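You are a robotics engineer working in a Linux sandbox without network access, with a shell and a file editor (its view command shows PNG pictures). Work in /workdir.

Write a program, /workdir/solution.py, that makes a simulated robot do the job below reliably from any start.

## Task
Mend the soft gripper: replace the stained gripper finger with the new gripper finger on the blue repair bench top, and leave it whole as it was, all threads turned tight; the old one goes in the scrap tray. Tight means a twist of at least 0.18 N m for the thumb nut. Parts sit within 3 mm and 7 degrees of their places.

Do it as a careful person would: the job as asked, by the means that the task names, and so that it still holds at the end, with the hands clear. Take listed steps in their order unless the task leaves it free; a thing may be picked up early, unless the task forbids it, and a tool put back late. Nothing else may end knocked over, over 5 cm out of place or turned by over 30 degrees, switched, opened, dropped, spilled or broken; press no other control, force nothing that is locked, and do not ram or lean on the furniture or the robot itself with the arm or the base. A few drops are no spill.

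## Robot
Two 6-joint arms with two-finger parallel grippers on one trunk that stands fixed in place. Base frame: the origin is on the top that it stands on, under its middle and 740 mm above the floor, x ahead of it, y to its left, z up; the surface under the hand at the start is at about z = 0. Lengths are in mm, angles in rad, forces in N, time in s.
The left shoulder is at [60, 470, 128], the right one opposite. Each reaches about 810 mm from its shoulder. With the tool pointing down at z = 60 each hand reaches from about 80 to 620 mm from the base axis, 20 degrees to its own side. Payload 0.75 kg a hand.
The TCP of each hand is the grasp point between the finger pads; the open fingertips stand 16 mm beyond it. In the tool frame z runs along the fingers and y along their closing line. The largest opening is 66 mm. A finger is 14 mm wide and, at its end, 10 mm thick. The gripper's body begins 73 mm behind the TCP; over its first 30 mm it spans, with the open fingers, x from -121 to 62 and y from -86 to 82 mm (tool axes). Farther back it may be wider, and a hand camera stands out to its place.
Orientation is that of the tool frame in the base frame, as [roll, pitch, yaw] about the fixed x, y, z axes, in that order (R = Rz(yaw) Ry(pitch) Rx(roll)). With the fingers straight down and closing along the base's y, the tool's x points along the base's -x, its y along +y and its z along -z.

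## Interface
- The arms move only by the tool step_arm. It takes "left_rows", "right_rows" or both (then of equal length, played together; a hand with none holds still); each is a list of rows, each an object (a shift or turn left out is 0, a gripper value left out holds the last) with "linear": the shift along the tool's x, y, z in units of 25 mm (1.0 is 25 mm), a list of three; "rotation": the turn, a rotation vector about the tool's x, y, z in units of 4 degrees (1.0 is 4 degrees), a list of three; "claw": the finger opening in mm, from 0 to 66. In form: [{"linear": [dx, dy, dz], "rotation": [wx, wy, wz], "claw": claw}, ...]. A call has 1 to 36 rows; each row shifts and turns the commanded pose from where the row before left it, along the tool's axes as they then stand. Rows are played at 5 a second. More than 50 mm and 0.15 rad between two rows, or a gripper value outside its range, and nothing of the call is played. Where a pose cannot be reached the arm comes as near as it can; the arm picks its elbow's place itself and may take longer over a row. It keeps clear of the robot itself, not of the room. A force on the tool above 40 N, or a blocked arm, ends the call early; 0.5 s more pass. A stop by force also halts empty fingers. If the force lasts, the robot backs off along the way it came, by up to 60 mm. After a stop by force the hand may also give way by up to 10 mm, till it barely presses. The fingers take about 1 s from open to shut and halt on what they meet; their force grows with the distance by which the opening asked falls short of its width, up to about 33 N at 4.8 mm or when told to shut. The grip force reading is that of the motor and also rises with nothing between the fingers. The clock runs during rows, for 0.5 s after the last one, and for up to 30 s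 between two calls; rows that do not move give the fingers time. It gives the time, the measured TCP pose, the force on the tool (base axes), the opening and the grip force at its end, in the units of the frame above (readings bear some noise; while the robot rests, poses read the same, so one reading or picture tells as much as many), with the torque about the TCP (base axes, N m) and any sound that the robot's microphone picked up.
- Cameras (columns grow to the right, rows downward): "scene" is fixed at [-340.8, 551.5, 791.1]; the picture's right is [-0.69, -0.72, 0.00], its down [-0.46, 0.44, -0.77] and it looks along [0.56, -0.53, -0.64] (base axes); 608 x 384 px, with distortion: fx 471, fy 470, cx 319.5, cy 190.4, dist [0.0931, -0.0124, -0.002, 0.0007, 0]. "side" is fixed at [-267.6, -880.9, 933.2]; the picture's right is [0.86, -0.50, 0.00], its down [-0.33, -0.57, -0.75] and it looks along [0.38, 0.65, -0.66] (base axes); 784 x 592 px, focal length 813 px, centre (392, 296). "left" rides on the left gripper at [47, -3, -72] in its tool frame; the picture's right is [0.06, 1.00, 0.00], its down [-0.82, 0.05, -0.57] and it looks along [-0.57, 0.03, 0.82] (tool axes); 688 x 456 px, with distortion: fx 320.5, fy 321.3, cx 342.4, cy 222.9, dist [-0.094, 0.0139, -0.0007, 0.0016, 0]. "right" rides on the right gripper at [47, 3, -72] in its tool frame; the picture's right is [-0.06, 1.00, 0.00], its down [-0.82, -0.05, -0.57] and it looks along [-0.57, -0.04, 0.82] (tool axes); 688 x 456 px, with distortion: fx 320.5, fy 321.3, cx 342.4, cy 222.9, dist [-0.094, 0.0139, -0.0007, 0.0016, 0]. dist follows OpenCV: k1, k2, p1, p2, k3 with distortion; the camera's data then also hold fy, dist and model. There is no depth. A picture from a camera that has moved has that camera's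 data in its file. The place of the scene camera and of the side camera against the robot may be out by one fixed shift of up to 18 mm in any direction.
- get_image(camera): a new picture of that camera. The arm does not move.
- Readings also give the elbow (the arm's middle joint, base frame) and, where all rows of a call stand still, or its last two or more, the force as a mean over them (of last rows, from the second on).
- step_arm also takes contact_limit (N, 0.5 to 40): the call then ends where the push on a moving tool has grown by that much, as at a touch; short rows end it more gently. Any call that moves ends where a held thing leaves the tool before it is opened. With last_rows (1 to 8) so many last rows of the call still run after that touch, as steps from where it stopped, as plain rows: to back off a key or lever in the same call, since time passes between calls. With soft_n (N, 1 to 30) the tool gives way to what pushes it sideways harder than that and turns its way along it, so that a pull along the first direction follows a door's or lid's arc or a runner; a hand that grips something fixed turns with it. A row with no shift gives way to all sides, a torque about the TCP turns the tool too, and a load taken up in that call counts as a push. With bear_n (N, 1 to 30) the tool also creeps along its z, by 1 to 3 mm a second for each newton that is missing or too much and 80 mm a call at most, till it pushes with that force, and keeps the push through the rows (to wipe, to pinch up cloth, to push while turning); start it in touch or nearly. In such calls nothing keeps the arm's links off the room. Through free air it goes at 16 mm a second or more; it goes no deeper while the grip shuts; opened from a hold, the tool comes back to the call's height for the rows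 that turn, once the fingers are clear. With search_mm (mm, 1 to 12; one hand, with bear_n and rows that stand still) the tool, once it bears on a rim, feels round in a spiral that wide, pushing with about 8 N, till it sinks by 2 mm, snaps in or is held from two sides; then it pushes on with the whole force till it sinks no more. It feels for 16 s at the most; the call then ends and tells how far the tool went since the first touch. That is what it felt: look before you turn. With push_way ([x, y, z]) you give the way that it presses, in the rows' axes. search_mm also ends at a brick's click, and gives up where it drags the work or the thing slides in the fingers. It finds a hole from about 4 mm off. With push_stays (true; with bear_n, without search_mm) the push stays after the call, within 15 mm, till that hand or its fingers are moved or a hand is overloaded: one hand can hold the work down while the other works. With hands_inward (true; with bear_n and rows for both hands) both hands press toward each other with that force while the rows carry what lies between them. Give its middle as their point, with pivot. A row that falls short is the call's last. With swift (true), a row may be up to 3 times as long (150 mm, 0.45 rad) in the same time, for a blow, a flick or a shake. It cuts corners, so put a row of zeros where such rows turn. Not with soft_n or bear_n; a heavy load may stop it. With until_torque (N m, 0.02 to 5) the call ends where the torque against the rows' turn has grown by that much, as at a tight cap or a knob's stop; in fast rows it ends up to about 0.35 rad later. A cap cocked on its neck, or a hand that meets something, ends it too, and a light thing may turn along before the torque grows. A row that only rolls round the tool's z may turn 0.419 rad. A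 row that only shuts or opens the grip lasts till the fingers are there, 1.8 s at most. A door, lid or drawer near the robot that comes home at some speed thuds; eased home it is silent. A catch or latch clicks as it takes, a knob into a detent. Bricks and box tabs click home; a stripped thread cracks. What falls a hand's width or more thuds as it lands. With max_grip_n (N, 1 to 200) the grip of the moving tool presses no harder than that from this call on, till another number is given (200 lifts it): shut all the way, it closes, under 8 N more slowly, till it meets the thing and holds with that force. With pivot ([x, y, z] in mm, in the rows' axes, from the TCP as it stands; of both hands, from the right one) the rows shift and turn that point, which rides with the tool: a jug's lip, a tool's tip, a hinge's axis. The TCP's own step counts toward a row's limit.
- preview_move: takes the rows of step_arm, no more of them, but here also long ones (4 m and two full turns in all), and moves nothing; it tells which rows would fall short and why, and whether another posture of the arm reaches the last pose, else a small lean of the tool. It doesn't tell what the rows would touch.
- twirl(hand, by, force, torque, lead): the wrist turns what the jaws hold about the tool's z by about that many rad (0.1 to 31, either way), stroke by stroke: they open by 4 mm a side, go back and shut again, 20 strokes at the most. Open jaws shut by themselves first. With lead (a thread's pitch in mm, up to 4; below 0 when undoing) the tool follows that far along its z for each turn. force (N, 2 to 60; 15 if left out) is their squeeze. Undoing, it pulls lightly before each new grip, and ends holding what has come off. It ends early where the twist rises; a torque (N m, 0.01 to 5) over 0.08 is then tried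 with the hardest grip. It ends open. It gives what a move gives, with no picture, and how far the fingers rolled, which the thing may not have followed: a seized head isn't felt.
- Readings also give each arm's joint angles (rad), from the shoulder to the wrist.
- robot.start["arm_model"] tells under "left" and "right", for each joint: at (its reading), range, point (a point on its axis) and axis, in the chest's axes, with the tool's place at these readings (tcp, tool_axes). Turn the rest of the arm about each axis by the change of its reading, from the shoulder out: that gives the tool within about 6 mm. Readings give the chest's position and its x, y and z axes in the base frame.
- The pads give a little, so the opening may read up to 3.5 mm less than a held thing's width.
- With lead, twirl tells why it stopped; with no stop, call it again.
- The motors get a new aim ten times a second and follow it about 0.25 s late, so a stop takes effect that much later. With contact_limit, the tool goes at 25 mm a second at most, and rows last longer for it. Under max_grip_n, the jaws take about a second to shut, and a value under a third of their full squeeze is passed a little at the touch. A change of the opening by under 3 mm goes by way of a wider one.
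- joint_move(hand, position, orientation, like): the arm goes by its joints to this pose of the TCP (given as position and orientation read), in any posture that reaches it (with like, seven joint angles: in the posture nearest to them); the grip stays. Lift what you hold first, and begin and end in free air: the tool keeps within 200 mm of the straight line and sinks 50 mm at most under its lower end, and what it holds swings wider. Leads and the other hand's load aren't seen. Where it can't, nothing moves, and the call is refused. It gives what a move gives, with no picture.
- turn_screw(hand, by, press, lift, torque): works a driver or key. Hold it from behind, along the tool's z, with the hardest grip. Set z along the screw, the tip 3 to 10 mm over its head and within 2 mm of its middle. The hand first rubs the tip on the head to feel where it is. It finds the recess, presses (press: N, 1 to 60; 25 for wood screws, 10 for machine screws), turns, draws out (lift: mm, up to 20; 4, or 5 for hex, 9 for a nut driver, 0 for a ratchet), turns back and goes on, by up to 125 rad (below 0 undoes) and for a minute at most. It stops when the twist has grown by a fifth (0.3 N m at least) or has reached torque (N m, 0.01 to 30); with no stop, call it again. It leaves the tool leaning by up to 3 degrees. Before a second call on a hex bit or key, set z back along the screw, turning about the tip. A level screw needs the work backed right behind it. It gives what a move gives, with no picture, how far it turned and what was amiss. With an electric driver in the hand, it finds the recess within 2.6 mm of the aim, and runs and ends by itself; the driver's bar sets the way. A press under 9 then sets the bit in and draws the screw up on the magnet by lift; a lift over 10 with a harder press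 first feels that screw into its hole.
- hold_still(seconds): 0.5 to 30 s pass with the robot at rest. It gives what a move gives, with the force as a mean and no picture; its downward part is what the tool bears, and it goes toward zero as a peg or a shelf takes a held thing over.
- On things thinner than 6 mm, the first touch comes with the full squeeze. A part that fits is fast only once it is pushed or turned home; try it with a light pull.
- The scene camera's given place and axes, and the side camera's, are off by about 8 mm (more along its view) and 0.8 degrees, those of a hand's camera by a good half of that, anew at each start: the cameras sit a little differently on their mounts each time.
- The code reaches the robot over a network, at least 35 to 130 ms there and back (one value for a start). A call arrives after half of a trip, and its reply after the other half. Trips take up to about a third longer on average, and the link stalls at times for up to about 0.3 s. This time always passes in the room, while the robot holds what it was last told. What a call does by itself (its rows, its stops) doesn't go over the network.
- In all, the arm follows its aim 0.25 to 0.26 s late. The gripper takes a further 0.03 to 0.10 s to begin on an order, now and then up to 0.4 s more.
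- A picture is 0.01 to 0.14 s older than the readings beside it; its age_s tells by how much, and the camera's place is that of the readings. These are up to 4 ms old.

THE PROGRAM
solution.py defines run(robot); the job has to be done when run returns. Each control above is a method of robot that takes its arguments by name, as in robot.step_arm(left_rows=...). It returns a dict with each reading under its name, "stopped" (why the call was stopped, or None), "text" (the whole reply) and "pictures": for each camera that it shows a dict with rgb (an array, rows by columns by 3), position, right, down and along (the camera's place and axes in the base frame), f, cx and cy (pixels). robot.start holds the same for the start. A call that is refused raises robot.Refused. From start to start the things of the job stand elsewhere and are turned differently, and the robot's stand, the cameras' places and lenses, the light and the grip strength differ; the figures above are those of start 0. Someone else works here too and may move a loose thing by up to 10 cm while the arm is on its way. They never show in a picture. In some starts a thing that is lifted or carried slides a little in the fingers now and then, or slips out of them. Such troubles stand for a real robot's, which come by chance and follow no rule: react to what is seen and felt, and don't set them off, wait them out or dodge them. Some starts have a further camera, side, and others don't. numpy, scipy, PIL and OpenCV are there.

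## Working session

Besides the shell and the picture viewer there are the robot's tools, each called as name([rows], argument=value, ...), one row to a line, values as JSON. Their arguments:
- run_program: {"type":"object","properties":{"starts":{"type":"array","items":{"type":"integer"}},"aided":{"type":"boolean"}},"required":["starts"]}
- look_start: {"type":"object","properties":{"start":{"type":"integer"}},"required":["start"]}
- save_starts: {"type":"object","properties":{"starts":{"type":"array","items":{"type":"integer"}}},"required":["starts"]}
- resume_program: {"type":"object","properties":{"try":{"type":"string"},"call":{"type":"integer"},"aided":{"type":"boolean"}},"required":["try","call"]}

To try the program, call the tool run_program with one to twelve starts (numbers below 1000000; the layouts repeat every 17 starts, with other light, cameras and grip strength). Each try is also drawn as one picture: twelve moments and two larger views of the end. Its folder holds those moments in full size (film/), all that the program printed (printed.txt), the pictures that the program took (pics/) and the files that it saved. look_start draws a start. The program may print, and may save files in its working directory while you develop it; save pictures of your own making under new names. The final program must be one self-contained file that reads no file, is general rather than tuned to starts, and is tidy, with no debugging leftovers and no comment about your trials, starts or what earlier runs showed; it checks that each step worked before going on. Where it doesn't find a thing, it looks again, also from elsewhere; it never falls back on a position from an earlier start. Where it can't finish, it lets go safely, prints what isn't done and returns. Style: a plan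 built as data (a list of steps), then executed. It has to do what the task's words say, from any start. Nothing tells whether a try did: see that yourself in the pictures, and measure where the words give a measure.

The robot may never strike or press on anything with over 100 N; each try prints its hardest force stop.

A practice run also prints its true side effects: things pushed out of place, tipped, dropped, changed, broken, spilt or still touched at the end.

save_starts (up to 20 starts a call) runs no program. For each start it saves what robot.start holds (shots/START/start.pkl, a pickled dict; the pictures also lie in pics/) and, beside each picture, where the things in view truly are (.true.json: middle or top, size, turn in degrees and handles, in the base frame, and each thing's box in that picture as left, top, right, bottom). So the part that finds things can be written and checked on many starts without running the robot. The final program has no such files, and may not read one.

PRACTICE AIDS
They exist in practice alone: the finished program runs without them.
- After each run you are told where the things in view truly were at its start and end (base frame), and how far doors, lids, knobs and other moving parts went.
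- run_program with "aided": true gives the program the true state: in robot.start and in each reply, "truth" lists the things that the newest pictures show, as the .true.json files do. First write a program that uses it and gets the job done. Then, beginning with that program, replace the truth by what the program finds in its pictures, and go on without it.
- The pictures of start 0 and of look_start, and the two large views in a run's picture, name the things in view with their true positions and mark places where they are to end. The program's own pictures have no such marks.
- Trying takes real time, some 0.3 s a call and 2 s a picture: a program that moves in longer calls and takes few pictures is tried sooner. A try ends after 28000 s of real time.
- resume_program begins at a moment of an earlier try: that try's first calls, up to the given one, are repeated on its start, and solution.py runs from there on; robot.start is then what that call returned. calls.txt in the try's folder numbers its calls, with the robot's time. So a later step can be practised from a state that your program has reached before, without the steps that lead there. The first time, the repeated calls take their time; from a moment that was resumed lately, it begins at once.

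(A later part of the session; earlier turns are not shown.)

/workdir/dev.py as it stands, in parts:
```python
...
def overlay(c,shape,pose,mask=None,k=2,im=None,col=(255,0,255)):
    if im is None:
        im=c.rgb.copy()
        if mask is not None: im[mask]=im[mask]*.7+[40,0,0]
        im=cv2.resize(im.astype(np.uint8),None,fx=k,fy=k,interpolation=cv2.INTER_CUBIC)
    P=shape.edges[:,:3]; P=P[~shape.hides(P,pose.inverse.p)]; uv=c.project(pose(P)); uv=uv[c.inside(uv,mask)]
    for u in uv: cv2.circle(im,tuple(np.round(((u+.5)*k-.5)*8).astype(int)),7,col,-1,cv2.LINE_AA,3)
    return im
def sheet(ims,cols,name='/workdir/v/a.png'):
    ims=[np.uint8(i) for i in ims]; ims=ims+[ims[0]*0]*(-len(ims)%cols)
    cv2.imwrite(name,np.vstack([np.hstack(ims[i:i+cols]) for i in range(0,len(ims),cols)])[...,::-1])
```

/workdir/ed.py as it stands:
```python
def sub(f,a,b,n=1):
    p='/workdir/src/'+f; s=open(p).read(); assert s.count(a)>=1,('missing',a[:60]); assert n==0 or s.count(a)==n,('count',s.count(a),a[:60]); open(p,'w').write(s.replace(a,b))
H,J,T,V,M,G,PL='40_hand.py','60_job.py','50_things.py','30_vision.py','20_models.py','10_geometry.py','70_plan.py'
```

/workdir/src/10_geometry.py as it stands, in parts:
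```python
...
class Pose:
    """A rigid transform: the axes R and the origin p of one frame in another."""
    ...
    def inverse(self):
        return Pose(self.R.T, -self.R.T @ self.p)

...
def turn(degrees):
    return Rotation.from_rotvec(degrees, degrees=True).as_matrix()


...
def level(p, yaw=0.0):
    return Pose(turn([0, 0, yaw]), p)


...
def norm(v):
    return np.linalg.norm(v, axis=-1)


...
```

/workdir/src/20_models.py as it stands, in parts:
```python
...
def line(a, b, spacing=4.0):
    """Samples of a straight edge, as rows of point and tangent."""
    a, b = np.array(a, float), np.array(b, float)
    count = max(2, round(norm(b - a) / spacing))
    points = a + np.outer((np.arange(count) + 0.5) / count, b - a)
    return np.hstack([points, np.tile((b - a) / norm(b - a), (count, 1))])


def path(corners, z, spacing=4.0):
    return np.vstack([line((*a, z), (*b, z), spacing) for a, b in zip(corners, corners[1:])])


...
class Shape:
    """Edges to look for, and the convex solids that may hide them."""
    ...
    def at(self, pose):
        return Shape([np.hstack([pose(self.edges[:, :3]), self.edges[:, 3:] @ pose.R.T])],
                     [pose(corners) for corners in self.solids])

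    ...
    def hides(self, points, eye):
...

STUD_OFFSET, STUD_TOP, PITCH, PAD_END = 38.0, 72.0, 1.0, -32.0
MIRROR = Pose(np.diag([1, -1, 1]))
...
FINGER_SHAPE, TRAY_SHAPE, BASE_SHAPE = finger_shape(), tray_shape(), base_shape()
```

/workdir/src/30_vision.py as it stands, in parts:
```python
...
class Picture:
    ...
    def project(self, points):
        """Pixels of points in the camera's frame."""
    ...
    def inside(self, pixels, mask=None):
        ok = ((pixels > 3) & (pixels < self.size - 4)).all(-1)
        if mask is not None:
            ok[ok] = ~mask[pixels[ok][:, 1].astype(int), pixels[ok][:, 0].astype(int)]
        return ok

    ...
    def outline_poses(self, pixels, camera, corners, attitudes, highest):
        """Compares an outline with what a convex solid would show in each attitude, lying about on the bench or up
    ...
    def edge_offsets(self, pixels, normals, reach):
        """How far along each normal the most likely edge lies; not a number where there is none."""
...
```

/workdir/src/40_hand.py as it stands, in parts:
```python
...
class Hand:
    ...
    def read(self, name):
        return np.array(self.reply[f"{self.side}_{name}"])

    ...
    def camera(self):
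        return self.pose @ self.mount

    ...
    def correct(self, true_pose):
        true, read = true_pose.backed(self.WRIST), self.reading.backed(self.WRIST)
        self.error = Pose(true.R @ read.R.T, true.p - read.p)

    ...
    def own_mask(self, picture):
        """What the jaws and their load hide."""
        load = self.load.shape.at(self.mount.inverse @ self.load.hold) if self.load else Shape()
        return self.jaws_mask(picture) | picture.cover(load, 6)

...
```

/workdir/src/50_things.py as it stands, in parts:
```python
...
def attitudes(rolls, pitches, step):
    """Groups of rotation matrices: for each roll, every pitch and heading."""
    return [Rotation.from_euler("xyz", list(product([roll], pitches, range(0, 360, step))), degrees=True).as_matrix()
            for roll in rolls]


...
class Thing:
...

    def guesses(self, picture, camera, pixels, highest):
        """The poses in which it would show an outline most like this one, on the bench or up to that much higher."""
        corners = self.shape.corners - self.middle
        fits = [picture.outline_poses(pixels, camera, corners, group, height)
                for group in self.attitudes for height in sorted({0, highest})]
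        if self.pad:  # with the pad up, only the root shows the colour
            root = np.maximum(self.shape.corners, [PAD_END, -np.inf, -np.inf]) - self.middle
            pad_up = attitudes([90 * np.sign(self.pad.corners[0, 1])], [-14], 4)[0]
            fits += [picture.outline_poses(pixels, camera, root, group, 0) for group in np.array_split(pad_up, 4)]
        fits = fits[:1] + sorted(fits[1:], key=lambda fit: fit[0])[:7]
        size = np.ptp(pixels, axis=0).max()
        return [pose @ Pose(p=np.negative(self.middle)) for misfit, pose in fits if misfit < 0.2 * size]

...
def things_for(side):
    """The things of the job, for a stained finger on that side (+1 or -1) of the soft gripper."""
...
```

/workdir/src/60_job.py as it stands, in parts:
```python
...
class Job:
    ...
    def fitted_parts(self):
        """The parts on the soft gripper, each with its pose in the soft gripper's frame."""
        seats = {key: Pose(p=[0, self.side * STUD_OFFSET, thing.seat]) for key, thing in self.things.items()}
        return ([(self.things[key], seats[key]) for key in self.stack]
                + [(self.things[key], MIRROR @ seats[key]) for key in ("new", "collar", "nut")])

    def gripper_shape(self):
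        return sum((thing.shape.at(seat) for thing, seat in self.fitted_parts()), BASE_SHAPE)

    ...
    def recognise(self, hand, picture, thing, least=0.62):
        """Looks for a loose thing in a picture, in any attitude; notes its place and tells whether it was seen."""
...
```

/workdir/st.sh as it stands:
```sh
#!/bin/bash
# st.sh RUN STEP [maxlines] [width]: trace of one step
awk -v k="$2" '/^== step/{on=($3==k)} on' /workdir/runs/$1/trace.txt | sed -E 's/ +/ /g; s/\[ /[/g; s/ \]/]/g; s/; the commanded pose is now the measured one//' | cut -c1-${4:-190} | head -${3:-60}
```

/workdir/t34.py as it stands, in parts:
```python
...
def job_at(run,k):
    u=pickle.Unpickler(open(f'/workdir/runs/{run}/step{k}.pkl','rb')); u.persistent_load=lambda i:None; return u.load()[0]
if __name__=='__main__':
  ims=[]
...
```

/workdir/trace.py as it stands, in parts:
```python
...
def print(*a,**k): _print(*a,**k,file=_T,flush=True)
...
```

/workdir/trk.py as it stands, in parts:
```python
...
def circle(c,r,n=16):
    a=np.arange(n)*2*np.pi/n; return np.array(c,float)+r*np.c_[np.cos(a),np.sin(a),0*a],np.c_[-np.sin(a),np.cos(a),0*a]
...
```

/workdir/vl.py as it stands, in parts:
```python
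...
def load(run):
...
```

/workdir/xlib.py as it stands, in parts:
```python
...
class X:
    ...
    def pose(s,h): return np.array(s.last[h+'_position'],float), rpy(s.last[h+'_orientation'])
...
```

View /workdir/v/a.png

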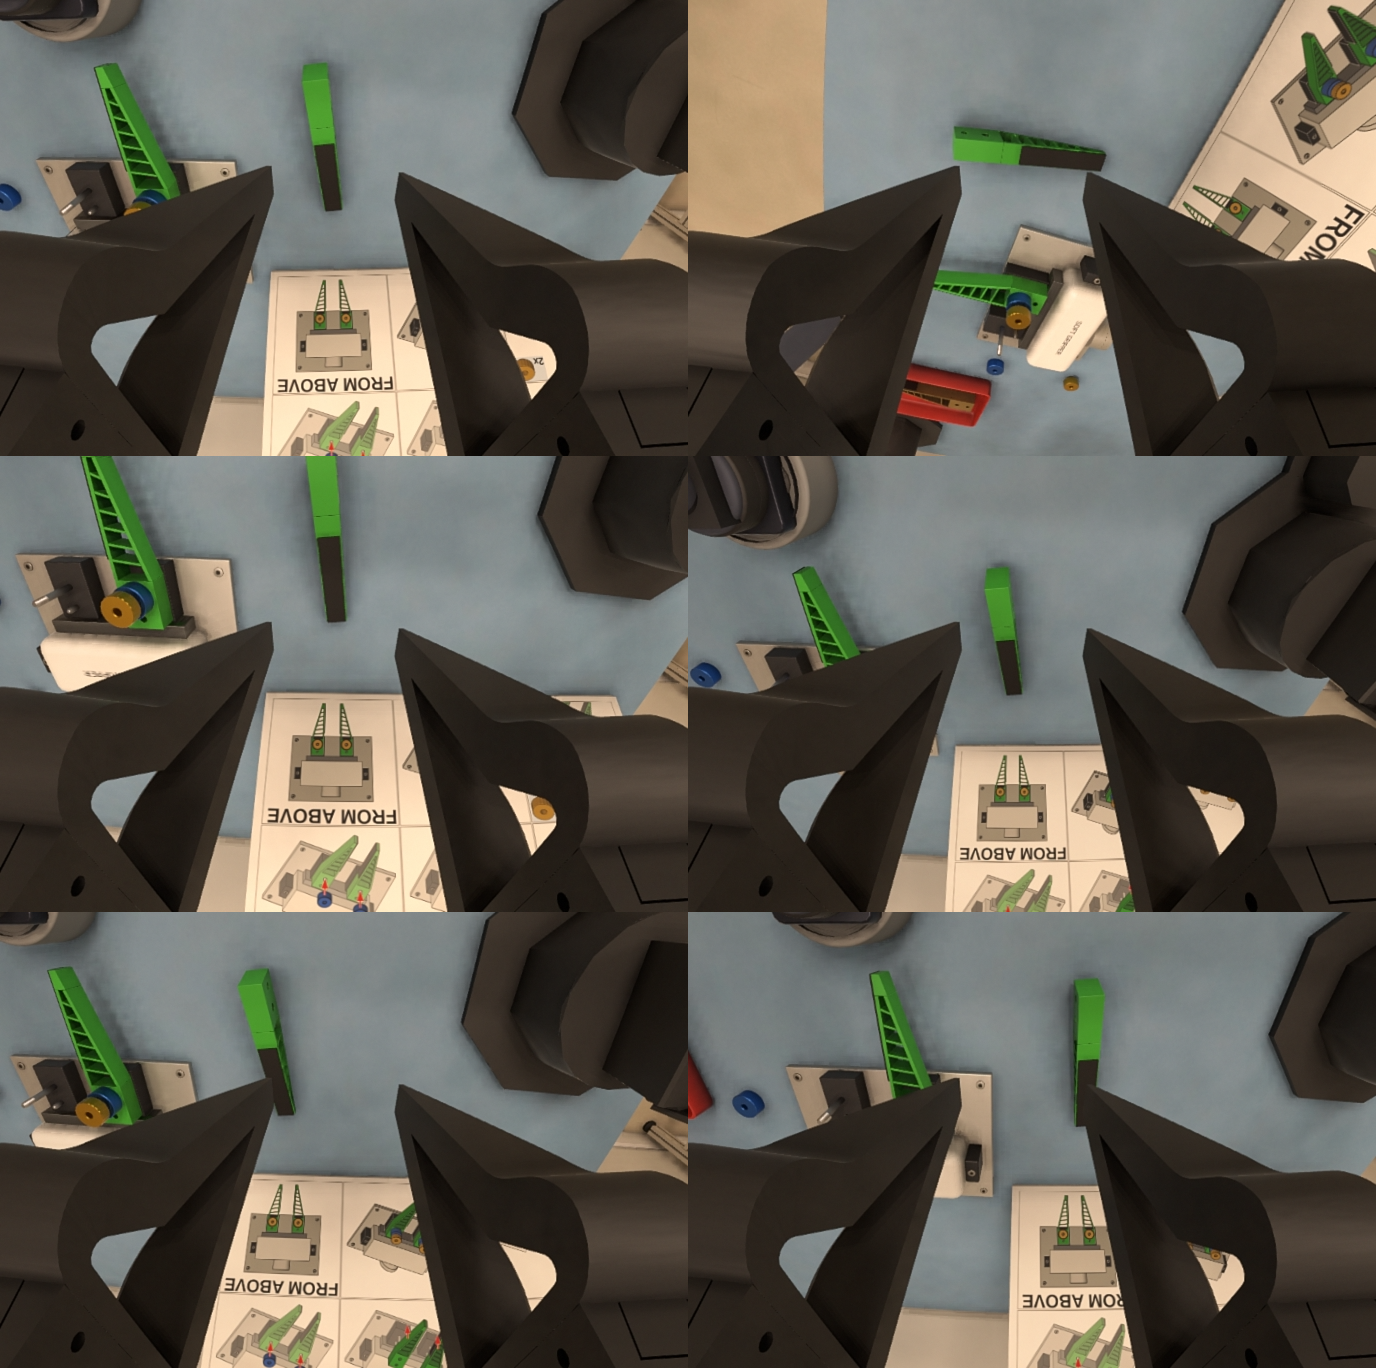

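```bash
cd /workdir && cat > t35.py <<'EOF'
exec(open('t34.py').read().split("if __name__")[0])
L,P=load('026_start113/'); ims=[]
_f=Picture.fit
def fit(s,*a,**k):
    r=_f(s,*a,**k); F.append(r); return r
Picture.fit=fit
_o=Picture.outline_poses
def op(s,*a):
    r=_o(s,*a); O.append(f'{r[0]:.1f}'); return r
Picture.outline_poses=op
for c in [c for c in P if c.name=='left'][-8:]:
    u=pickle.Unpickler(open(f'/workdir/runs/026_start113/view{c.tag}.pkl','rb')); u.persistent_load=lambda i:None; job=u.load()[0]
    h=job.hands['left']; th=job.things['new']=things_for(-1)['new']; F=[]; O=[]; t=time.time()
    ok=job.recognise(h,c,th)
    print(c.tag,ok,round(time.time()-t,1),*[f'{m.share:.2f}/{m.count}/{(h.camera@m.pose).R[2,1]:.1f}/{(h.camera@m.pose).yaw:.0f}' for m in F], ok and (th.place(th.middle),th.place.R[2],round(th.place.yaw)));print('     ',*O)
    if not ok: th.place=level([141,193,9],-172)@Pose(turn([0,-14.4,0]))@Pose(turn([90,0,0]))@Pose(p=[43.5,0,-10])
    im=overlay(c,th.shape,h.camera.inverse@th.place,k=4)
    im=overlay(c,Shape([line((PAD_END,17,0),(PAD_END,17,20),2)]),h.camera.inverse@th.place,k=4,im=im,col=(0,255,255))
    x,y=np.clip(c.project(h.camera.inverse(th.place(th.middle)))*4,0,1800).astype(int); im=np.pad(im,((400,400),(400,400),(0,0))); ims.append(cv2.resize(im[y:y+800,x:x+800],(400,400),interpolation=cv2.INTER_AREA))
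sheet(ims,4)
EOF
python3 t35.py
```

```text
243 True 0.9 0.35/216/0.0/-158 0.77/220/1.0/-173 0.58/173/1.0/8 0.46/216/-0.9/-180 0.78/220/1.0/-173 0.26/216/-0.4/-167 0.65/218/-0.9/-174 0.52/215/0.8/-174 (array([144.36, 183.94,   9.48]), array([ 0.22,  0.97, -0.06]), -173)
      9.4 9.3 8.3 7.8 7.3 7.8 7.8 7.4 8.1 7.4 5.9 7.6 7.1 7.0 5.4 6.2 3.1 7.8
245 False 0.8 0.51/196/0.0/-166 0.44/208/-0.0/-175 0.52/199/-0.0/-170 0.41/197/-0.1/-172 0.56/207/0.4/-174 0.51/210/-0.5/169 0.33/209/-0.9/-176 0.34/215/0.5/-176 False
      1.8 1.5 1.4 1.6 2.0 2.4 3.6 1.9 0.9 1.8 1.8 2.3 3.0 2.6 14.2 14.7 13.4 16.3
247 True 0.8 0.55/129/0.0/-159 0.64/220/1.0/-174 0.91/123/1.0/8 0.66/215/1.0/-174 0.88/122/1.0/8 0.54/157/-0.9/179 0.52/151/-0.8/-166 0.37/206/-0.4/-174 (array([ 59.49, 175.79,  13.13]), array([0.17, 0.98, 0.01]), 8)
      14.3 14.0 14.3 13.3 13.0 14.1 13.2 13.0 14.1 12.9 12.1 13.9 12.5 12.8 4.4 5.9 3.2 7.2
249 True 0.9 0.34/216/0.0/-160 0.59/216/0.9/-174 0.52/216/-0.9/-178 0.88/220/-1.0/-173 0.85/204/0.9/6 0.31/183/0.0/-169 0.54/216/0.2/-173 0.37/215/0.4/175 (array([132.  , 187.63,  29.1 ]), array([ 0.23, -0.97,  0.08]), -173)
      4.3 4.1 2.8 2.8 1.8 2.4 3.1 2.9 2.9 3.4 2.0 2.0 3.3 3.2 8.2 7.8 5.6 10.0
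251 True 0.9 0.34/212/-0.0/-161 0.45/203/0.9/-169 0.50/207/-0.2/-172 0.43/202/-0.5/-167 0.42/202/-0.0/-166 0.48/208/-0.2/-175 0.53/188/0.3/-166 0.87/199/1.0/-172 (array([144.93, 190.42,   0.27]), array([0.23, 0.97, 0.  ]), -172)
      2.0 2.0 2.1 2.1 1.9 2.2 3.4 2.3 2.1 2.2 2.6 2.6 3.0 2.1 13.6 12.8 11.0 15.3
253 True 0.8 0.45/199/0.1/-172 0.74/197/-1.0/-171 0.80/197/1.0/-172 0.56/199/0.9/-170 0.79/182/-1.0/-173 0.87/173/0.9/-169 0.40/201/-0.9/-167 0.53/194/-0.1/-169 (array([141.43, 190.99,   1.9 ]), array([0.27, 0.96, 0.01]), -172)
      3.0 3.3 2.8 3.3 2.7 2.3 2.4 3.3 3.3 2.9 2.6 2.0 2.7 3.0 11.9 9.2 9.1 12.3
255 True 0.8 0.52/192/0.0/-164 0.46/189/-0.0/-177 0.64/220/0.5/-155 0.48/222/-0.4/-158 0.56/207/-0.6/-174 0.55/194/0.1/-171 0.50/190/0.0/-173 0.51/205/0.8/-174 (array([135.54, 196.76,  28.51]), array([-0.25,  0.51,  0.82]), -155)
      2.1 1.5 1.4 1.0 1.5 1.9 4.0 1.6 0.9 1.2 1.8 1.8 3.7 1.3 14.1 14.5 13.4 15.9
257 True 0.9 0.46/201/0.0/-167 0.43/200/-0.2/-169 0.42/200/-0.0/-172 0.63/202/0.3/-162 0.46/201/0.0/-163 0.50/201/0.9/-166 0.52/201/-0.3/178 0.45/202/-0.9/-171 (array([133.74, 189.9 ,  19.15]), array([-0.32,  0.31,  0.9 ]), -162)
      1.8 1.3 1.7 1.4 1.8 2.7 3.1 2.2 1.2 1.9 2.1 3.1 2.6 2.5 14.9 15.8 14.3 17.4
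```

View /workdir/v/a.png

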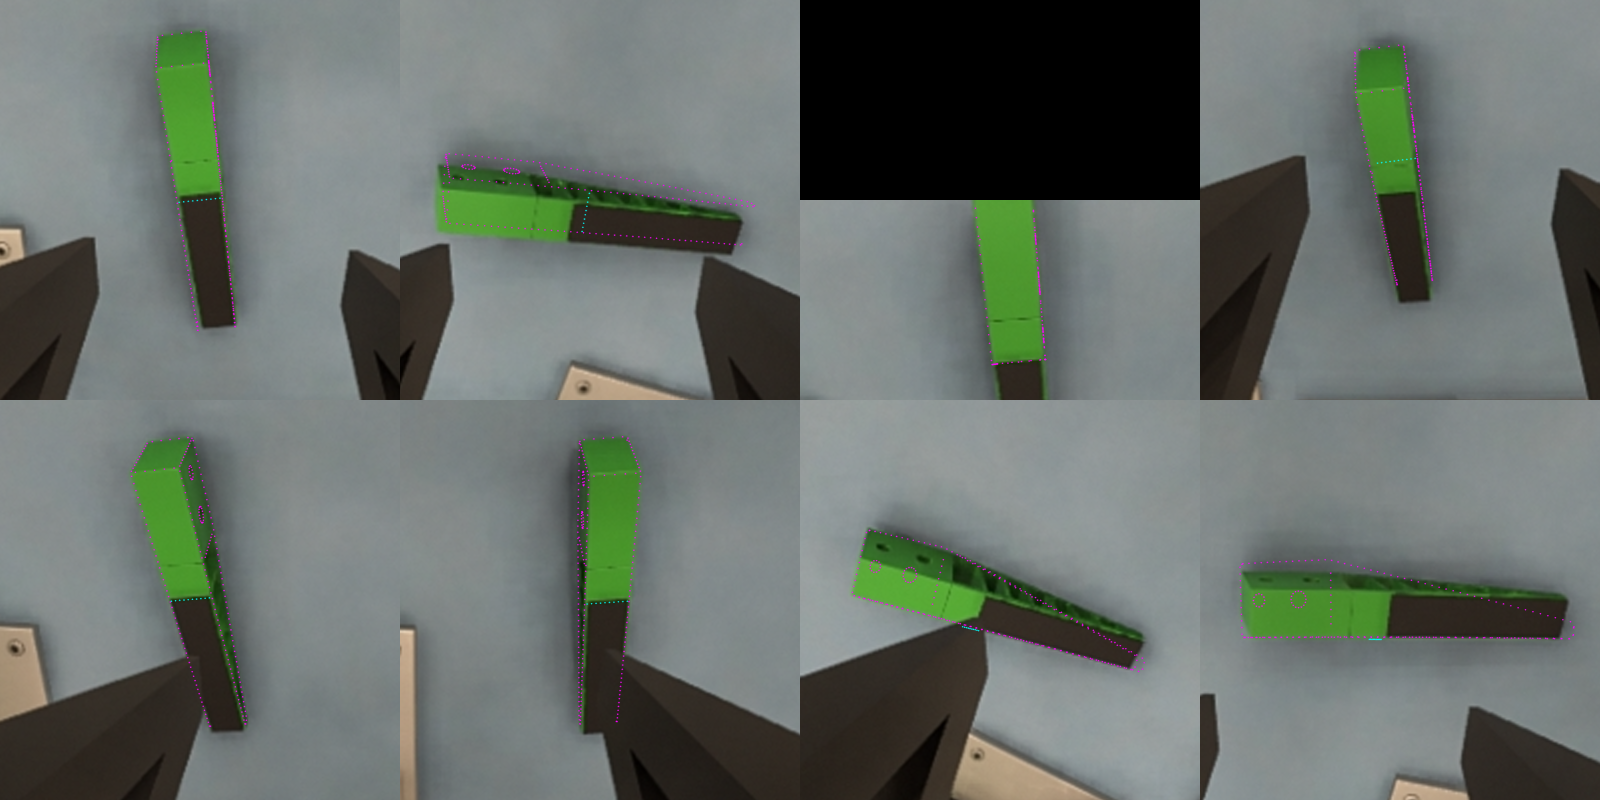

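```bash
cd /workdir && python3 - <<'EOF'
exec(open('ed.py').read())
s=open('src/50_things.py').read()
a=s.index('    def guesses(self'); b=s.index('        fits = fits[:1] + sorted(')
s=s[:a]+'''    def looks(self):
        """Pairs of the corners that show its colour and a group of attitudes. If a finger lies with its black pad
        up, that may hide either side of its tip."""
        corners = self.shape.corners
        yield from ((corners, group) for group in self.attitudes)
        for sides in ([], [0], [20], [0, 20]) if self.pad else ():
            shown = np.where(np.isin(corners[:, 2:], sides), np.maximum(corners, [PAD_END, -np.inf, -np.inf]), corners)
            pad_up = attitudes([90 * np.sign(self.pad.corners[0, 1])], [-14], 4)[0]
            yield from ((shown, group) for group in np.array_split(pad_up, 3))

    def guesses(self, picture, camera, pixels, highest):
        """The poses in which it would show an outline most like this one, on the bench or up to that much higher."""
        fits = [picture.outline_poses(pixels, camera, corners - self.middle, group, height)
                for corners, group in self.looks() for height in sorted({0, highest})]
'''+s[b:]
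open('src/50_things.py','w').write(s)
sub(M,"1.0, -32.0","1.0, -31.0")
EOF
python3 t35.py; cat t28.py
```

```text
243 True 1.0 0.35/216/0.0/-158 0.77/220/1.0/-173 0.58/173/1.0/8 0.46/216/-0.9/-180 0.27/216/-0.4/-167 0.68/218/-0.8/-174 0.49/215/0.8/-173 0.39/216/-0.3/170 (array([144.37, 183.98,   9.6 ]), array([ 0.22,  0.97, -0.06]), -173)
      9.4 9.3 8.3 7.8 7.3 7.8 7.8 7.4 8.1 7.4 5.9 7.6 7.1 7.0 10.8 9.4 14.8 12.7 9.9 14.7 12.9 10.2 17.9 5.6 3.2 7.9
245 True 0.9 0.53/197/0.0/-166 0.87/210/1.0/-172 0.43/208/-0.0/-176 0.87/211/1.0/-172 0.52/200/-0.0/-170 0.41/197/-0.1/-172 0.60/206/0.4/-174 0.48/210/-0.5/169 (array([137.67, 183.41,   1.83]), array([ 0.25,  0.97, -0.01]), -172)
      1.8 1.5 1.4 1.6 2.0 2.4 3.6 1.9 0.9 1.8 1.8 2.3 3.0 2.6 5.4 2.8 15.8 7.3 0.5 13.6 7.4 1.0 18.6 14.4 13.6 16.4
247 True 0.8 0.55/129/0.0/-159 0.63/220/1.0/-174 0.91/123/1.0/8 0.92/99/1.0/7 0.53/156/-0.9/179 0.50/153/-0.8/-167 0.37/206/-0.4/-174 0.36/158/-0.5/-175 (array([ 59.43, 175.64,  13.51]), array([0.17, 0.99, 0.02]), 8)
      14.3 14.0 14.3 13.3 13.0 14.1 13.2 13.0 14.1 12.9 12.1 13.9 12.5 12.8 14.7 14.0 18.0 16.7 14.8 18.5 17.1 15.2 21.2 4.5 3.3 7.2
249 True 0.9 0.33/216/0.0/-160 0.59/216/0.9/-174 0.51/216/-0.9/-178 0.88/220/-1.0/-173 0.85/204/0.9/6 0.32/185/-0.1/-164 0.53/216/0.2/-173 0.37/215/0.4/174 (array([132.05, 187.62,  28.95]), array([ 0.23, -0.97,  0.08]), -173)
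      4.3 4.1 2.8 2.8 1.8 2.4 3.1 2.9 2.9 3.4 2.0 2.0 3.3 3.2 6.3 4.3 12.1 8.1 4.1 11.2 8.2 4.2 15.3 8.3 5.8 10.1
251 True 0.9 0.38/203/0.0/-164 0.88/199/1.0/-172 0.89/200/1.0/-172 0.45/203/0.9/-169 0.46/209/0.0/-171 0.43/202/-0.5/-167 0.40/203/0.0/-164 0.49/208/-0.2/-175 (array([144.9 , 190.49,   0.37]), array([0.23, 0.97, 0.  ]), -172)
      2.0 2.0 2.1 2.1 1.9 2.2 3.4 2.3 2.1 2.2 2.6 2.6 3.0 2.1 4.7 2.3 14.7 6.8 1.0 12.7 6.6 1.4 18.2 13.8 11.1 15.4
253 True 0.9 0.45/199/0.1/-172 0.74/197/-1.0/-171 0.77/197/1.0/-172 0.67/196/1.0/-171 0.57/199/0.9/-170 0.79/182/-1.0/-173 0.81/197/1.0/-172 0.87/173/0.9/-169 (array([141.99, 191.36,  -0.07]), array([0.26, 0.96, 0.01]), -172)
      3.0 3.3 2.8 3.3 2.7 2.3 2.4 3.3 3.3 2.9 2.6 2.0 2.7 3.0 4.8 2.6 6.6 7.2 3.3 7.4 7.8 2.3 10.3 12.0 9.3 12.5
255 True 0.9 0.52/192/0.0/-164 0.86/207/1.0/-173 0.84/196/1.0/-172 0.46/189/-0.0/-177 0.64/219/0.5/-155 0.51/219/-0.4/-163 0.52/208/-0.5/-174 0.55/194/0.1/-171 (array([137.04, 181.12,   0.05]), array([ 0.26,  0.97, -0.  ]), -173)
      2.1 1.5 1.4 1.0 1.5 1.9 4.0 1.6 0.9 1.2 1.8 1.8 3.7 1.3 5.4 2.1 15.8 7.1 0.7 13.7 7.1 0.7 18.2 14.2 13.6 16.1
257 True 0.9 0.45/201/0.0/-167 0.89/216/1.0/-172 0.90/216/1.0/-172 0.44/200/-0.2/-169 0.42/200/-0.0/-172 0.63/202/0.3/-162 0.45/202/0.0/-163 0.50/201/0.9/-166 (array([137.77, 184.38,   2.54]), array([ 0.24,  0.97, -0.01]), -172)
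      1.8 1.3 1.7 1.4 1.8 2.7 3.1 2.2 1.2 1.9 2.1 3.1 2.6 2.5 5.0 2.9 16.4 7.1 0.6 13.7 7.2 1.2 19.6 15.1 14.5 17.5
# offline recognise on stored pictures: t28.py RUN KEY call...
exec(open('dev.py').read())
import sys
run,key=sys.argv[1:3]
L,P=load(run+'/')
class R: start=L[0][3]
job=Job(R)
for h in job.hands.values(): h.calibrate(Picture(R.start['pictures'][h.side]))
for c in P:
    h=job.hands[c.name]; h.reply=c.read
    f=job.recognise_gripper(h,c)
    if f:
        seen=h.camera@f; job.base=level([*seen.p[:2],0],0); h.correct(job.base@f.inverse@h.mount.inverse); break
T=[t for t in c.truth or [] if 'soft' in t['name']]
print('base',job.base.p,T and T[0]['centre'])
job.stack={'nut':['old','collar'],'collar':['new'],'old':[],'new':[]}[key]
if len(sys.argv)==3: print([(c.tag,c.name) for c in P]); sys.exit()
ims=[]
for c in P:
    if str(c.tag) not in sys.argv[3:]: continue
    h=job.hands[c.name]; h.reply=c.read; th=job.things[key]; th.place=None
    F=[]; f0=c.fit; c.fit=lambda *a,**k:(F.append(f0(*a,**k)),F[-1])[1]
    t=time.time(); ok=job.recognise(h,c,th)
    print(c.tag,ok,f'{time.time()-t:.1f}s',' '.join(f'{m.share:.2f}/{m.count}' for m in F))
    if ok: print('   in base',job.base.inverse(th.place(th.middle)),'tilt',slope(th.place.R[:,2]),'yaw',th.place.yaw)
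    print('   true',[(t['name'],t['centre'],t['tilt']) for t in c.truth or [] if th.name.split()[-1] in t['name']])
    im=overlay(c,th.shape,h.camera.inverse@th.place,k=3) if ok else cv2.resize(c.rgb,None,fx=3,fy=3)
    if ok:
        u=c.project(h.camera.inverse(th.place(th.middle)))*3; r=200 if th.is_round else 400
        im=cv2.getRectSubPix(np.uint8(im),(2*r,2*r),tuple(map(float,u)))
    ims.append(cv2.resize(im,(400,400),interpolation=cv2.INTER_AREA))
sheet(ims,4)
```

```bash
cd /workdir && ls runs/0[12]*/log.pkl | tr '\n' ' '; grep -h -A2 "== step \(5\|14\|15\|16\)" runs/02[23]*/trace.txt | head -0; for k in 5 14 15 16; do echo "step $k"; for d in runs/022_* runs/023_*; do ./st.sh ${d##*/} $k 12 | grep -m1 sight | awk '{printf "%s ", $5; if($6~/\//) printf "%s ",$6; if($7~/\//) printf "%s ",$7; printf "| "}'; done; echo; done
```

```text
runs/010_start1/log.pkl runs/010_start10/log.pkl runs/010_start11/log.pkl runs/010_start12/log.pkl runs/010_start13/log.pkl runs/010_start15/log.pkl runs/010_start16/log.pkl runs/010_start2/log.pkl runs/010_start3/log.pkl runs/010_start4/log.pkl runs/010_start7/log.pkl runs/010_start9/log.pkl runs/011_start0/log.pkl runs/011_start1/log.pkl runs/011_start10/log.pkl runs/011_start12/log.pkl runs/011_start13/log.pkl runs/011_start15/log.pkl runs/011_start16/log.pkl runs/011_start2/log.pkl runs/011_start3/log.pkl runs/011_start4/log.pkl runs/011_start9/log.pkl runs/012_start0/log.pkl runs/012_start7/log.pkl runs/013_start0/log.pkl runs/013_start7/log.pkl runs/014_start0/log.pkl runs/014_start10/log.pkl runs/014_start12/log.pkl runs/014_start13/log.pkl runs/014_start15/log.pkl runs/014_start16/log.pkl runs/014_start2/log.pkl runs/014_start3/log.pkl runs/014_start4/log.pkl runs/014_start5/log.pkl runs/015_start4/log.pkl runs/016_start20/log.pkl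 runs/016_start21/log.pkl runs/016_start23/log.pkl runs/016_start24/log.pkl runs/016_start25/log.pkl runs/016_start28/log.pkl runs/016_start29/log.pkl runs/019_start18/log.pkl runs/019_start21/log.pkl runs/019_start22/log.pkl runs/019_start24/log.pkl runs/019_start25/log.pkl runs/019_start26/log.pkl runs/019_start28/log.pkl runs/020_start1/log.pkl runs/021_start16/log.pkl runs/022_start106/log.pkl runs/022_start107/log.pkl runs/023_start116/log.pkl runs/023_start121/log.pkl runs/024_start113/log.pkl runs/026_start113/log.pkl step 5
0.79/346 | 0.79/346 | 0.81/345 | 0.79/344 | 0.80/332 | 0.77/341 | 0.79/345 | 0.80/342 | 0.82/347 | 0.77/348 | 0.74/348 | 0.79/343 | 0.78/348 | 0.80/344 | 0.77/347 | 0.83/343 | 0.77/351 | 0.82/345 | 0.79/340 | 0.78/343 | 0.77/341 | 0.77/344 | 0.80/341 | 0.80/347 | 
step 14
0.60/467 0.60/467 0.60/467 | 0.65/433 | 0.67/449 | 0.64/453 0.64/454 0.64/453 | 0.61/390 0.62/390 0.61/390 | 0.60/428 0.60/428 0.60/428 | 0.66/487 | 0.67/427 | 0.69/501 | 0.61/507 0.60/507 0.61/508 | 0.55/418 0.57/417 0.57/417 | 0.68/457 | 0.64/467 | 0.60/472 0.60/472 0.60/472 | 0.68/474 | 0.66/503 | 0.67/483 | 0.65/444 | 0.61/431 0.61/431 0.61/431 | 0.52/422 0.53/435 0.51/421 | 0.56/413 0.55/413 0.58/417 | 0.61/435 0.61/435 0.62/433 | 0.71/478 | 
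step 15
0.69/539 | 0.74/500 | 0.75/559 | 0.66/552 | 0.73/492 | 0.70/543 | 0.70/525 | 0.74/506 | 0.77/544 | 0.64/535 0.64/535 | 0.66/510 | 0.74/557 | 0.70/525 | 0.63/522 0.64/527 0.63/527 | 0.70/533 | 0.72/529 | 0.75/530 | 0.77/547 | 0.73/560 | 0.62/542 0.58/547 0.62/541 | 0.58/540 0.58/544 0.60/542 | 0.68/540 | 0.78/546 | 
step 16
0.79/452 | 0.78/435 | 0.75/463 | 0.69/486 | 0.76/436 | 0.71/453 | 0.72/383 | 0.78/482 | 0.80/486 | 0.64/444 0.64/444 | 0.77/427 | 0.74/474 | 0.71/424 | 0.76/481 | 0.77/462 | 0.76/389 | 0.75/416 | 0.78/470 | 0.79/470 | 0.76/466 | 0.75/421 | 
```

```bash
cd /workdir && cat > t36.py <<'EOF'
exec(open('t34.py').read().split("if __name__")[0])
import re
def first_sight(run,k):
    on=False
    for l in open(f'/workdir/runs/{run}/trace.txt'):
        if l.startswith('== step'): on=int(l.split()[2])==k
        elif on and ' sight ' in l: return int(l.split()[0])
def show(c,shape,pose,mask,k=2):
    im=cv2.resize(np.uint8(255*(c.rgb/255)**.7),None,fx=k,fy=k,interpolation=cv2.INTER_CUBIC)
    E=shape.edges[~shape.hides(shape.edges[:,:3],pose.inverse.p)]; uv=c.project(pose(E[:,:3])); al=c.project(pose(E[:,:3]+.1*E[:,3:]))-uv
    n=al[:,::-1]*[1,-1]/(norm(al)[:,None]+1e-9); ok=c.inside(uv,mask); uv,n=uv[ok],n[ok]
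    off=np.nan_to_num(c.edge_offsets(uv,n,2.5),nan=99)
    for u,o in zip(uv,off): cv2.circle(im,tuple(np.round(((u+.5)*k-.5)*8).astype(int)),12,(0,255,255) if abs(o)<.9 else (255,0,255),-1,cv2.LINE_AA,3)
    return im
if __name__=='__main__':
  ims=[]
  for run in ('023_start121','022_start106'):
    L,P=load(run+'/'); job=job_at(run,14); h=job.hands['right']; tag=first_sight(run,14)
    c=[c for c in P if c.tag==tag][0]; h.reply=c.read; eye=h.camera.inverse
    m=c.fit(job.gripper_shape(),eye@job.base,eye@level(h.pose.p),[0.7]*3+[2.5]*3,h.own_mask(c)); print(m.share)
    ims.append(show(c,job.gripper_shape(),m.pose,h.own_mask(c))[:700])
  sheet(ims,1)
EOF
python3 t36.py
```

```text
0.5617004613887119
0.6616867645142837
```

View /workdir/v/a.png

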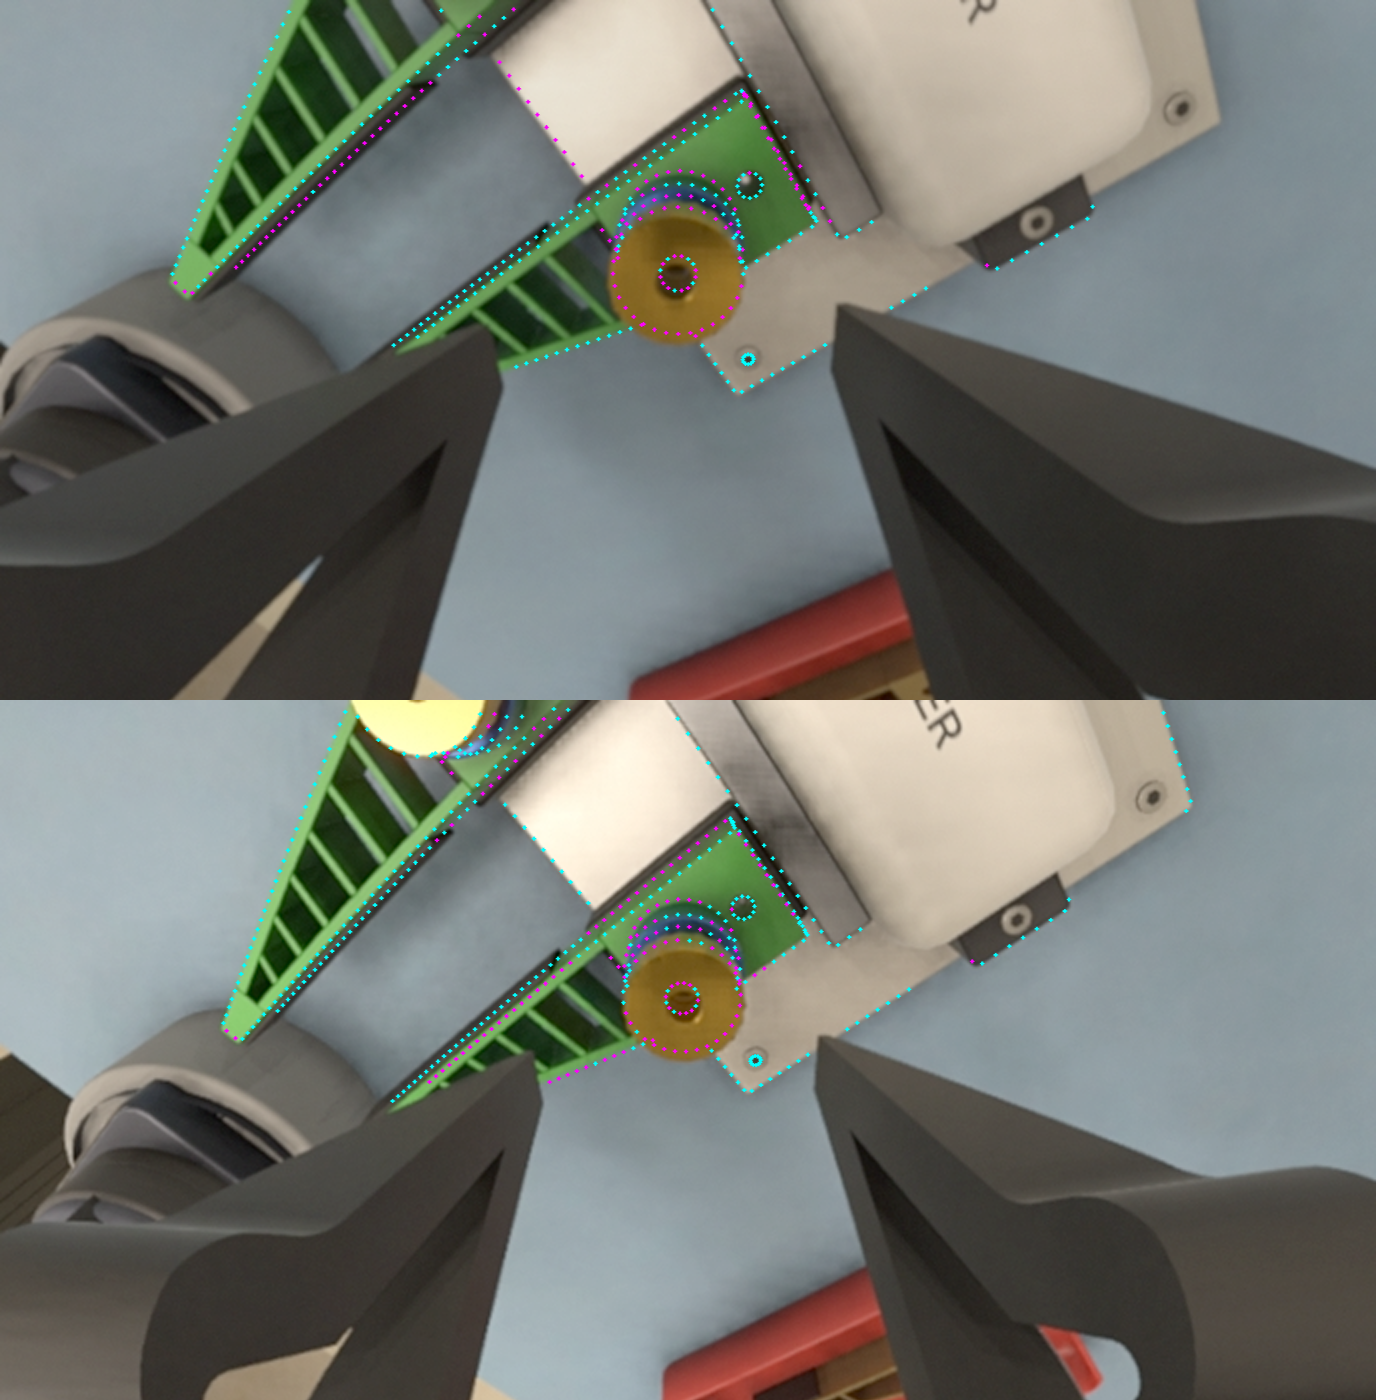

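```bash
cd /workdir && cat > t37.py <<'EOF'
exec(open('t36.py').read().split("if __name__=='__main__':\n  ims")[0])
import os
runs=[r.split('/')[-2] for r in sorted(glob.glob('/workdir/runs/0[12][9123]*/log.pkl')) if r.split('/')[-2][:3]>='019']
def ref(job,omit):
    s=BASE_SHAPE
    for i,(t,seat) in enumerate(job.fitted_parts()):
        p=t.shape.at(seat)
        if i<len(job.stack) and job.stack[i] in omit: p=Shape(solids=p.solids)
        s=s+p
    return s
for run in runs:
    L,P=load(run+'/')
    for k in ((5,14,15) if run[:3]>'019' else (5,12,13)):
        if not os.path.exists(f'runs/{run}/step{k}.pkl'): continue
        job=job_at(run,k); h=job.hands['right']; tag=first_sight(run,k); e0=h.error
        if job.stack[-1:]!=['nut'] or not tag: continue
        c=[c for c in P if c.tag==tag][0]; h.reply=c.read; eye=h.camera.inverse; mask=h.own_mask(c); at=eye@level(h.pose.p); out=[]; p0=None
        nut=things_for(-1)['nut']
        for omit in ((),('nut',),('nut','collar'),('nut','collar','new')):
            s=ref(job,omit); o=''
            for spread in ([0.7]*3+[2.5]*3,[3,3,4,14,14,9]):
                m=c.fit(s,eye@job.base,at,spread,mask); h.correct(job.base@m.pose.inverse@h.mount.inverse)
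                tip=h.pose([0,0,42])
                if p0 is None: p0=tip
                o+=f' {m.share:.2f}({norm(tip-p0):.1f})'
            out.append(o+f'/{m.count}')
        print(run[4:],k,*out,sep=' |')
EOF
time python3 t37.py
```

```text
start18 |5 | 0.79(0.0) 0.80(0.1)/338 | 0.80(0.2) 0.80(0.1)/273 | 0.84(1.3) 0.84(0.5)/240 | 0.84(1.3) 0.84(1.2)/241
start18 |12 | 0.67(0.0) 0.66(0.3)/447 | 0.73(0.1) 0.73(0.1)/382 | 0.75(0.1) 0.74(0.1)/346 | 0.79(0.8) 0.80(1.0)/227
start18 |13 | 0.75(0.0) 0.76(0.2)/540 | 0.78(0.4) 0.78(0.3)/476 | 0.79(0.4) 0.79(0.4)/442 | 0.77(0.5) 0.77(0.5)/296
start21 |5 | 0.79(0.0) 0.79(0.1)/341 | 0.81(0.1) 0.82(0.4)/275 | 0.85(0.1) 0.86(0.4)/241 | 0.85(0.1) 0.86(0.4)/241
start21 |12 | 0.56(0.0) 0.57(0.4)/408 | 0.62(0.0) 0.62(0.1)/343 | 0.62(0.0) 0.63(0.1)/308 | 0.81(0.2) 0.81(0.1)/186
start21 |13 | 0.66(0.0) 0.66(0.1)/531 | 0.66(0.9) 0.66(1.0)/467 | 0.67(0.3) 0.66(0.9)/432 | 0.75(1.2) 0.75(1.2)/304
start22 |5 | 0.81(0.0) 0.81(0.5)/345 | 0.80(0.5) 0.83(0.2)/279 | 0.81(0.6) 0.87(0.7)/245 | 0.80(0.7) 0.87(0.7)/245
start22 |12 | 0.60(0.0) 0.63(1.3)/465 | 0.63(0.1) 0.67(1.4)/400 | 0.66(1.0) 0.69(1.5)/365 | 0.81(0.4) 0.82(0.1)/223
start22 |13 | 0.66(0.0) 0.66(0.2)/502 | 0.64(0.2) 0.66(0.4)/437 | 0.45(16.7) 0.68(0.8)/399 | 0.72(1.8) 0.78(0.5)/269
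start24 |5 | 0.78(0.0) 0.78(0.0)/335 | 0.80(0.6) 0.81(0.9)/274 | 0.82(0.4) 0.83(0.7)/239 | 0.82(0.4) 0.83(0.7)/239
start24 |12 | 0.60(0.0) 0.60(0.2)/457 | 0.65(0.0) 0.66(0.1)/392 | 0.67(0.1) 0.67(0.1)/358 | 0.81(0.1) 0.80(0.1)/230
start24 |13 | 0.63(0.0) 0.64(0.7)/553 | 0.62(0.2) 0.65(1.5)/487 | 0.65(1.0) 0.66(1.3)/449 | 0.72(1.1) 0.73(1.2)/299
start25 |5 | 0.30(0.0) 0.78(24.6)/371 | 0.44(12.4) 0.80(24.9)/307 | 0.48(12.7) 0.84(24.9)/271 | 0.47(12.9) 0.84(24.9)/271
start25 |12 | 0.37(0.0) 0.58(19.2)/485 | 0.36(6.7) 0.62(20.0)/421 | 0.40(3.9) 0.63(20.1)/387 | 0.79(18.9) 0.79(19.1)/225
start25 |13 | 0.40(0.0) 0.65(17.4)/524 | 0.41(0.6) 0.69(18.0)/463 | 0.43(0.4) 0.69(18.5)/430 | 0.43(3.4) 0.70(17.2)/280
start26 |5 | 0.77(0.0) 0.77(0.1)/345 | 0.81(1.0) 0.81(1.1)/278 | 0.83(0.7) 0.83(0.5)/244 | 0.83(0.7) 0.83(0.5)/244
start26 |12 | 0.57(0.0) 0.58(0.2)/479 | 0.60(1.1) 0.65(1.0)/414 | 0.65(1.1) 0.65(0.9)/380 | 0.77(0.5) 0.78(0.4)/249
start26 |13 | 0.66(0.0) 0.67(0.4)/545 | 0.69(0.7) 0.69(0.8)/478 | 0.68(0.7) 0.69(0.8)/443 | 0.73(1.9) 0.73(1.8)/297
start28 |5 | 0.81(0.0) 0.80(0.2)/341 | 0.82(0.0) 0.82(0.3)/276 | 0.86(0.1) 0.86(0.4)/242 | 0.86(0.1) 0.86(0.4)/242
start28 |12 | 0.63(0.0) 0.63(0.0)/425 | 0.69(0.1) 0.70(0.1)/359 | 0.72(0.1) 0.72(0.1)/322 | 0.75(0.1) 0.76(0.2)/199
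start28 |13 | 0.74(0.0) 0.74(0.1)/532 | 0.76(0.6) 0.77(0.5)/467 | 0.79(0.6) 0.79(0.5)/433 | 0.75(0.6) 0.76(0.9)/290
start16 |5 | 0.81(0.0) 0.81(0.0)/343 | 0.82(0.1) 0.82(0.2)/278 | 0.86(0.2) 0.86(0.3)/245 | 0.86(0.2) 0.86(0.3)/245
start106 |5 | 0.79(0.0) 0.79(0.0)/345 | 0.81(0.2) 0.81(0.6)/280 | 0.85(0.3) 0.85(0.5)/244 | 0.85(0.3) 0.85(0.5)/244
start106 |14 | 0.66(0.0) 0.66(0.0)/487 | 0.71(0.1) 0.71(0.1)/423 | 0.74(0.2) 0.74(0.2)/390 | 0.87(0.2) 0.86(0.2)/237
start106 |15 | 0.70(0.0) 0.70(0.0)/525 | 0.72(1.0) 0.72(1.2)/460 | 0.74(1.0) 0.74(1.1)/425 | 0.76(1.7) 0.75(1.7)/272
start107 |5 | 0.81(0.0) 0.81(0.0)/342 | 0.82(0.6) 0.83(0.9)/281 | 0.86(0.3) 0.86(0.6)/245 | 0.86(0.3) 0.86(0.5)/245
start107 |14 | 0.67(0.0) 0.67(0.0)/427 | 0.75(0.1) 0.75(0.1)/362 | 0.75(0.2) 0.75(0.2)/328 | 0.77(0.3) 0.78(1.3)/175
start107 |15 | 0.75(0.0) 0.75(0.0)/506 | 0.77(0.3) 0.77(0.3)/442 | 0.78(0.3) 0.78(0.4)/406 | 0.75(0.5) 0.75(0.5)/274
start116 |5 | 0.77(0.0) 0.77(0.0)/351 | 0.80(0.2) 0.82(1.1)/286 | 0.84(0.3) 0.85(0.7)/250 | 0.84(0.2) 0.85(0.7)/250
start116 |14 | 0.66(0.0) 0.66(0.0)/503 | 0.71(0.1) 0.71(0.2)/439 | 0.73(0.2) 0.73(0.2)/402 | 0.82(0.3) 0.82(0.4)/243
start116 |15 | 0.71(0.0) 0.72(0.0)/529 | 0.71(0.3) 0.72(0.3)/462 | 0.73(0.3) 0.72(0.4)/431 | 0.69(0.4) 0.70(1.3)/275
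start121 |5 | 0.77(0.0) 0.76(0.1)/344 | 0.78(0.1) 0.80(1.0)/282 | 0.83(0.2) 0.83(0.5)/245 | 0.83(0.2) 0.83(0.5)/245
start121 |14 | 0.55(0.0) 0.55(0.5)/413 | 0.62(0.1) 0.62(0.1)/348 | 0.63(0.2) 0.63(0.2)/314 | 0.75(1.1) 0.76(1.3)/173
start121 |15 | 0.58(0.0) 0.58(2.1)/544 | 0.55(1.7) 0.65(0.5)/479 | 0.53(2.1) 0.66(0.7)/444 | 0.57(2.8) 0.70(1.8)/308
real	1m12.666s
user	1m57.670s
sys	0m1.038s
```

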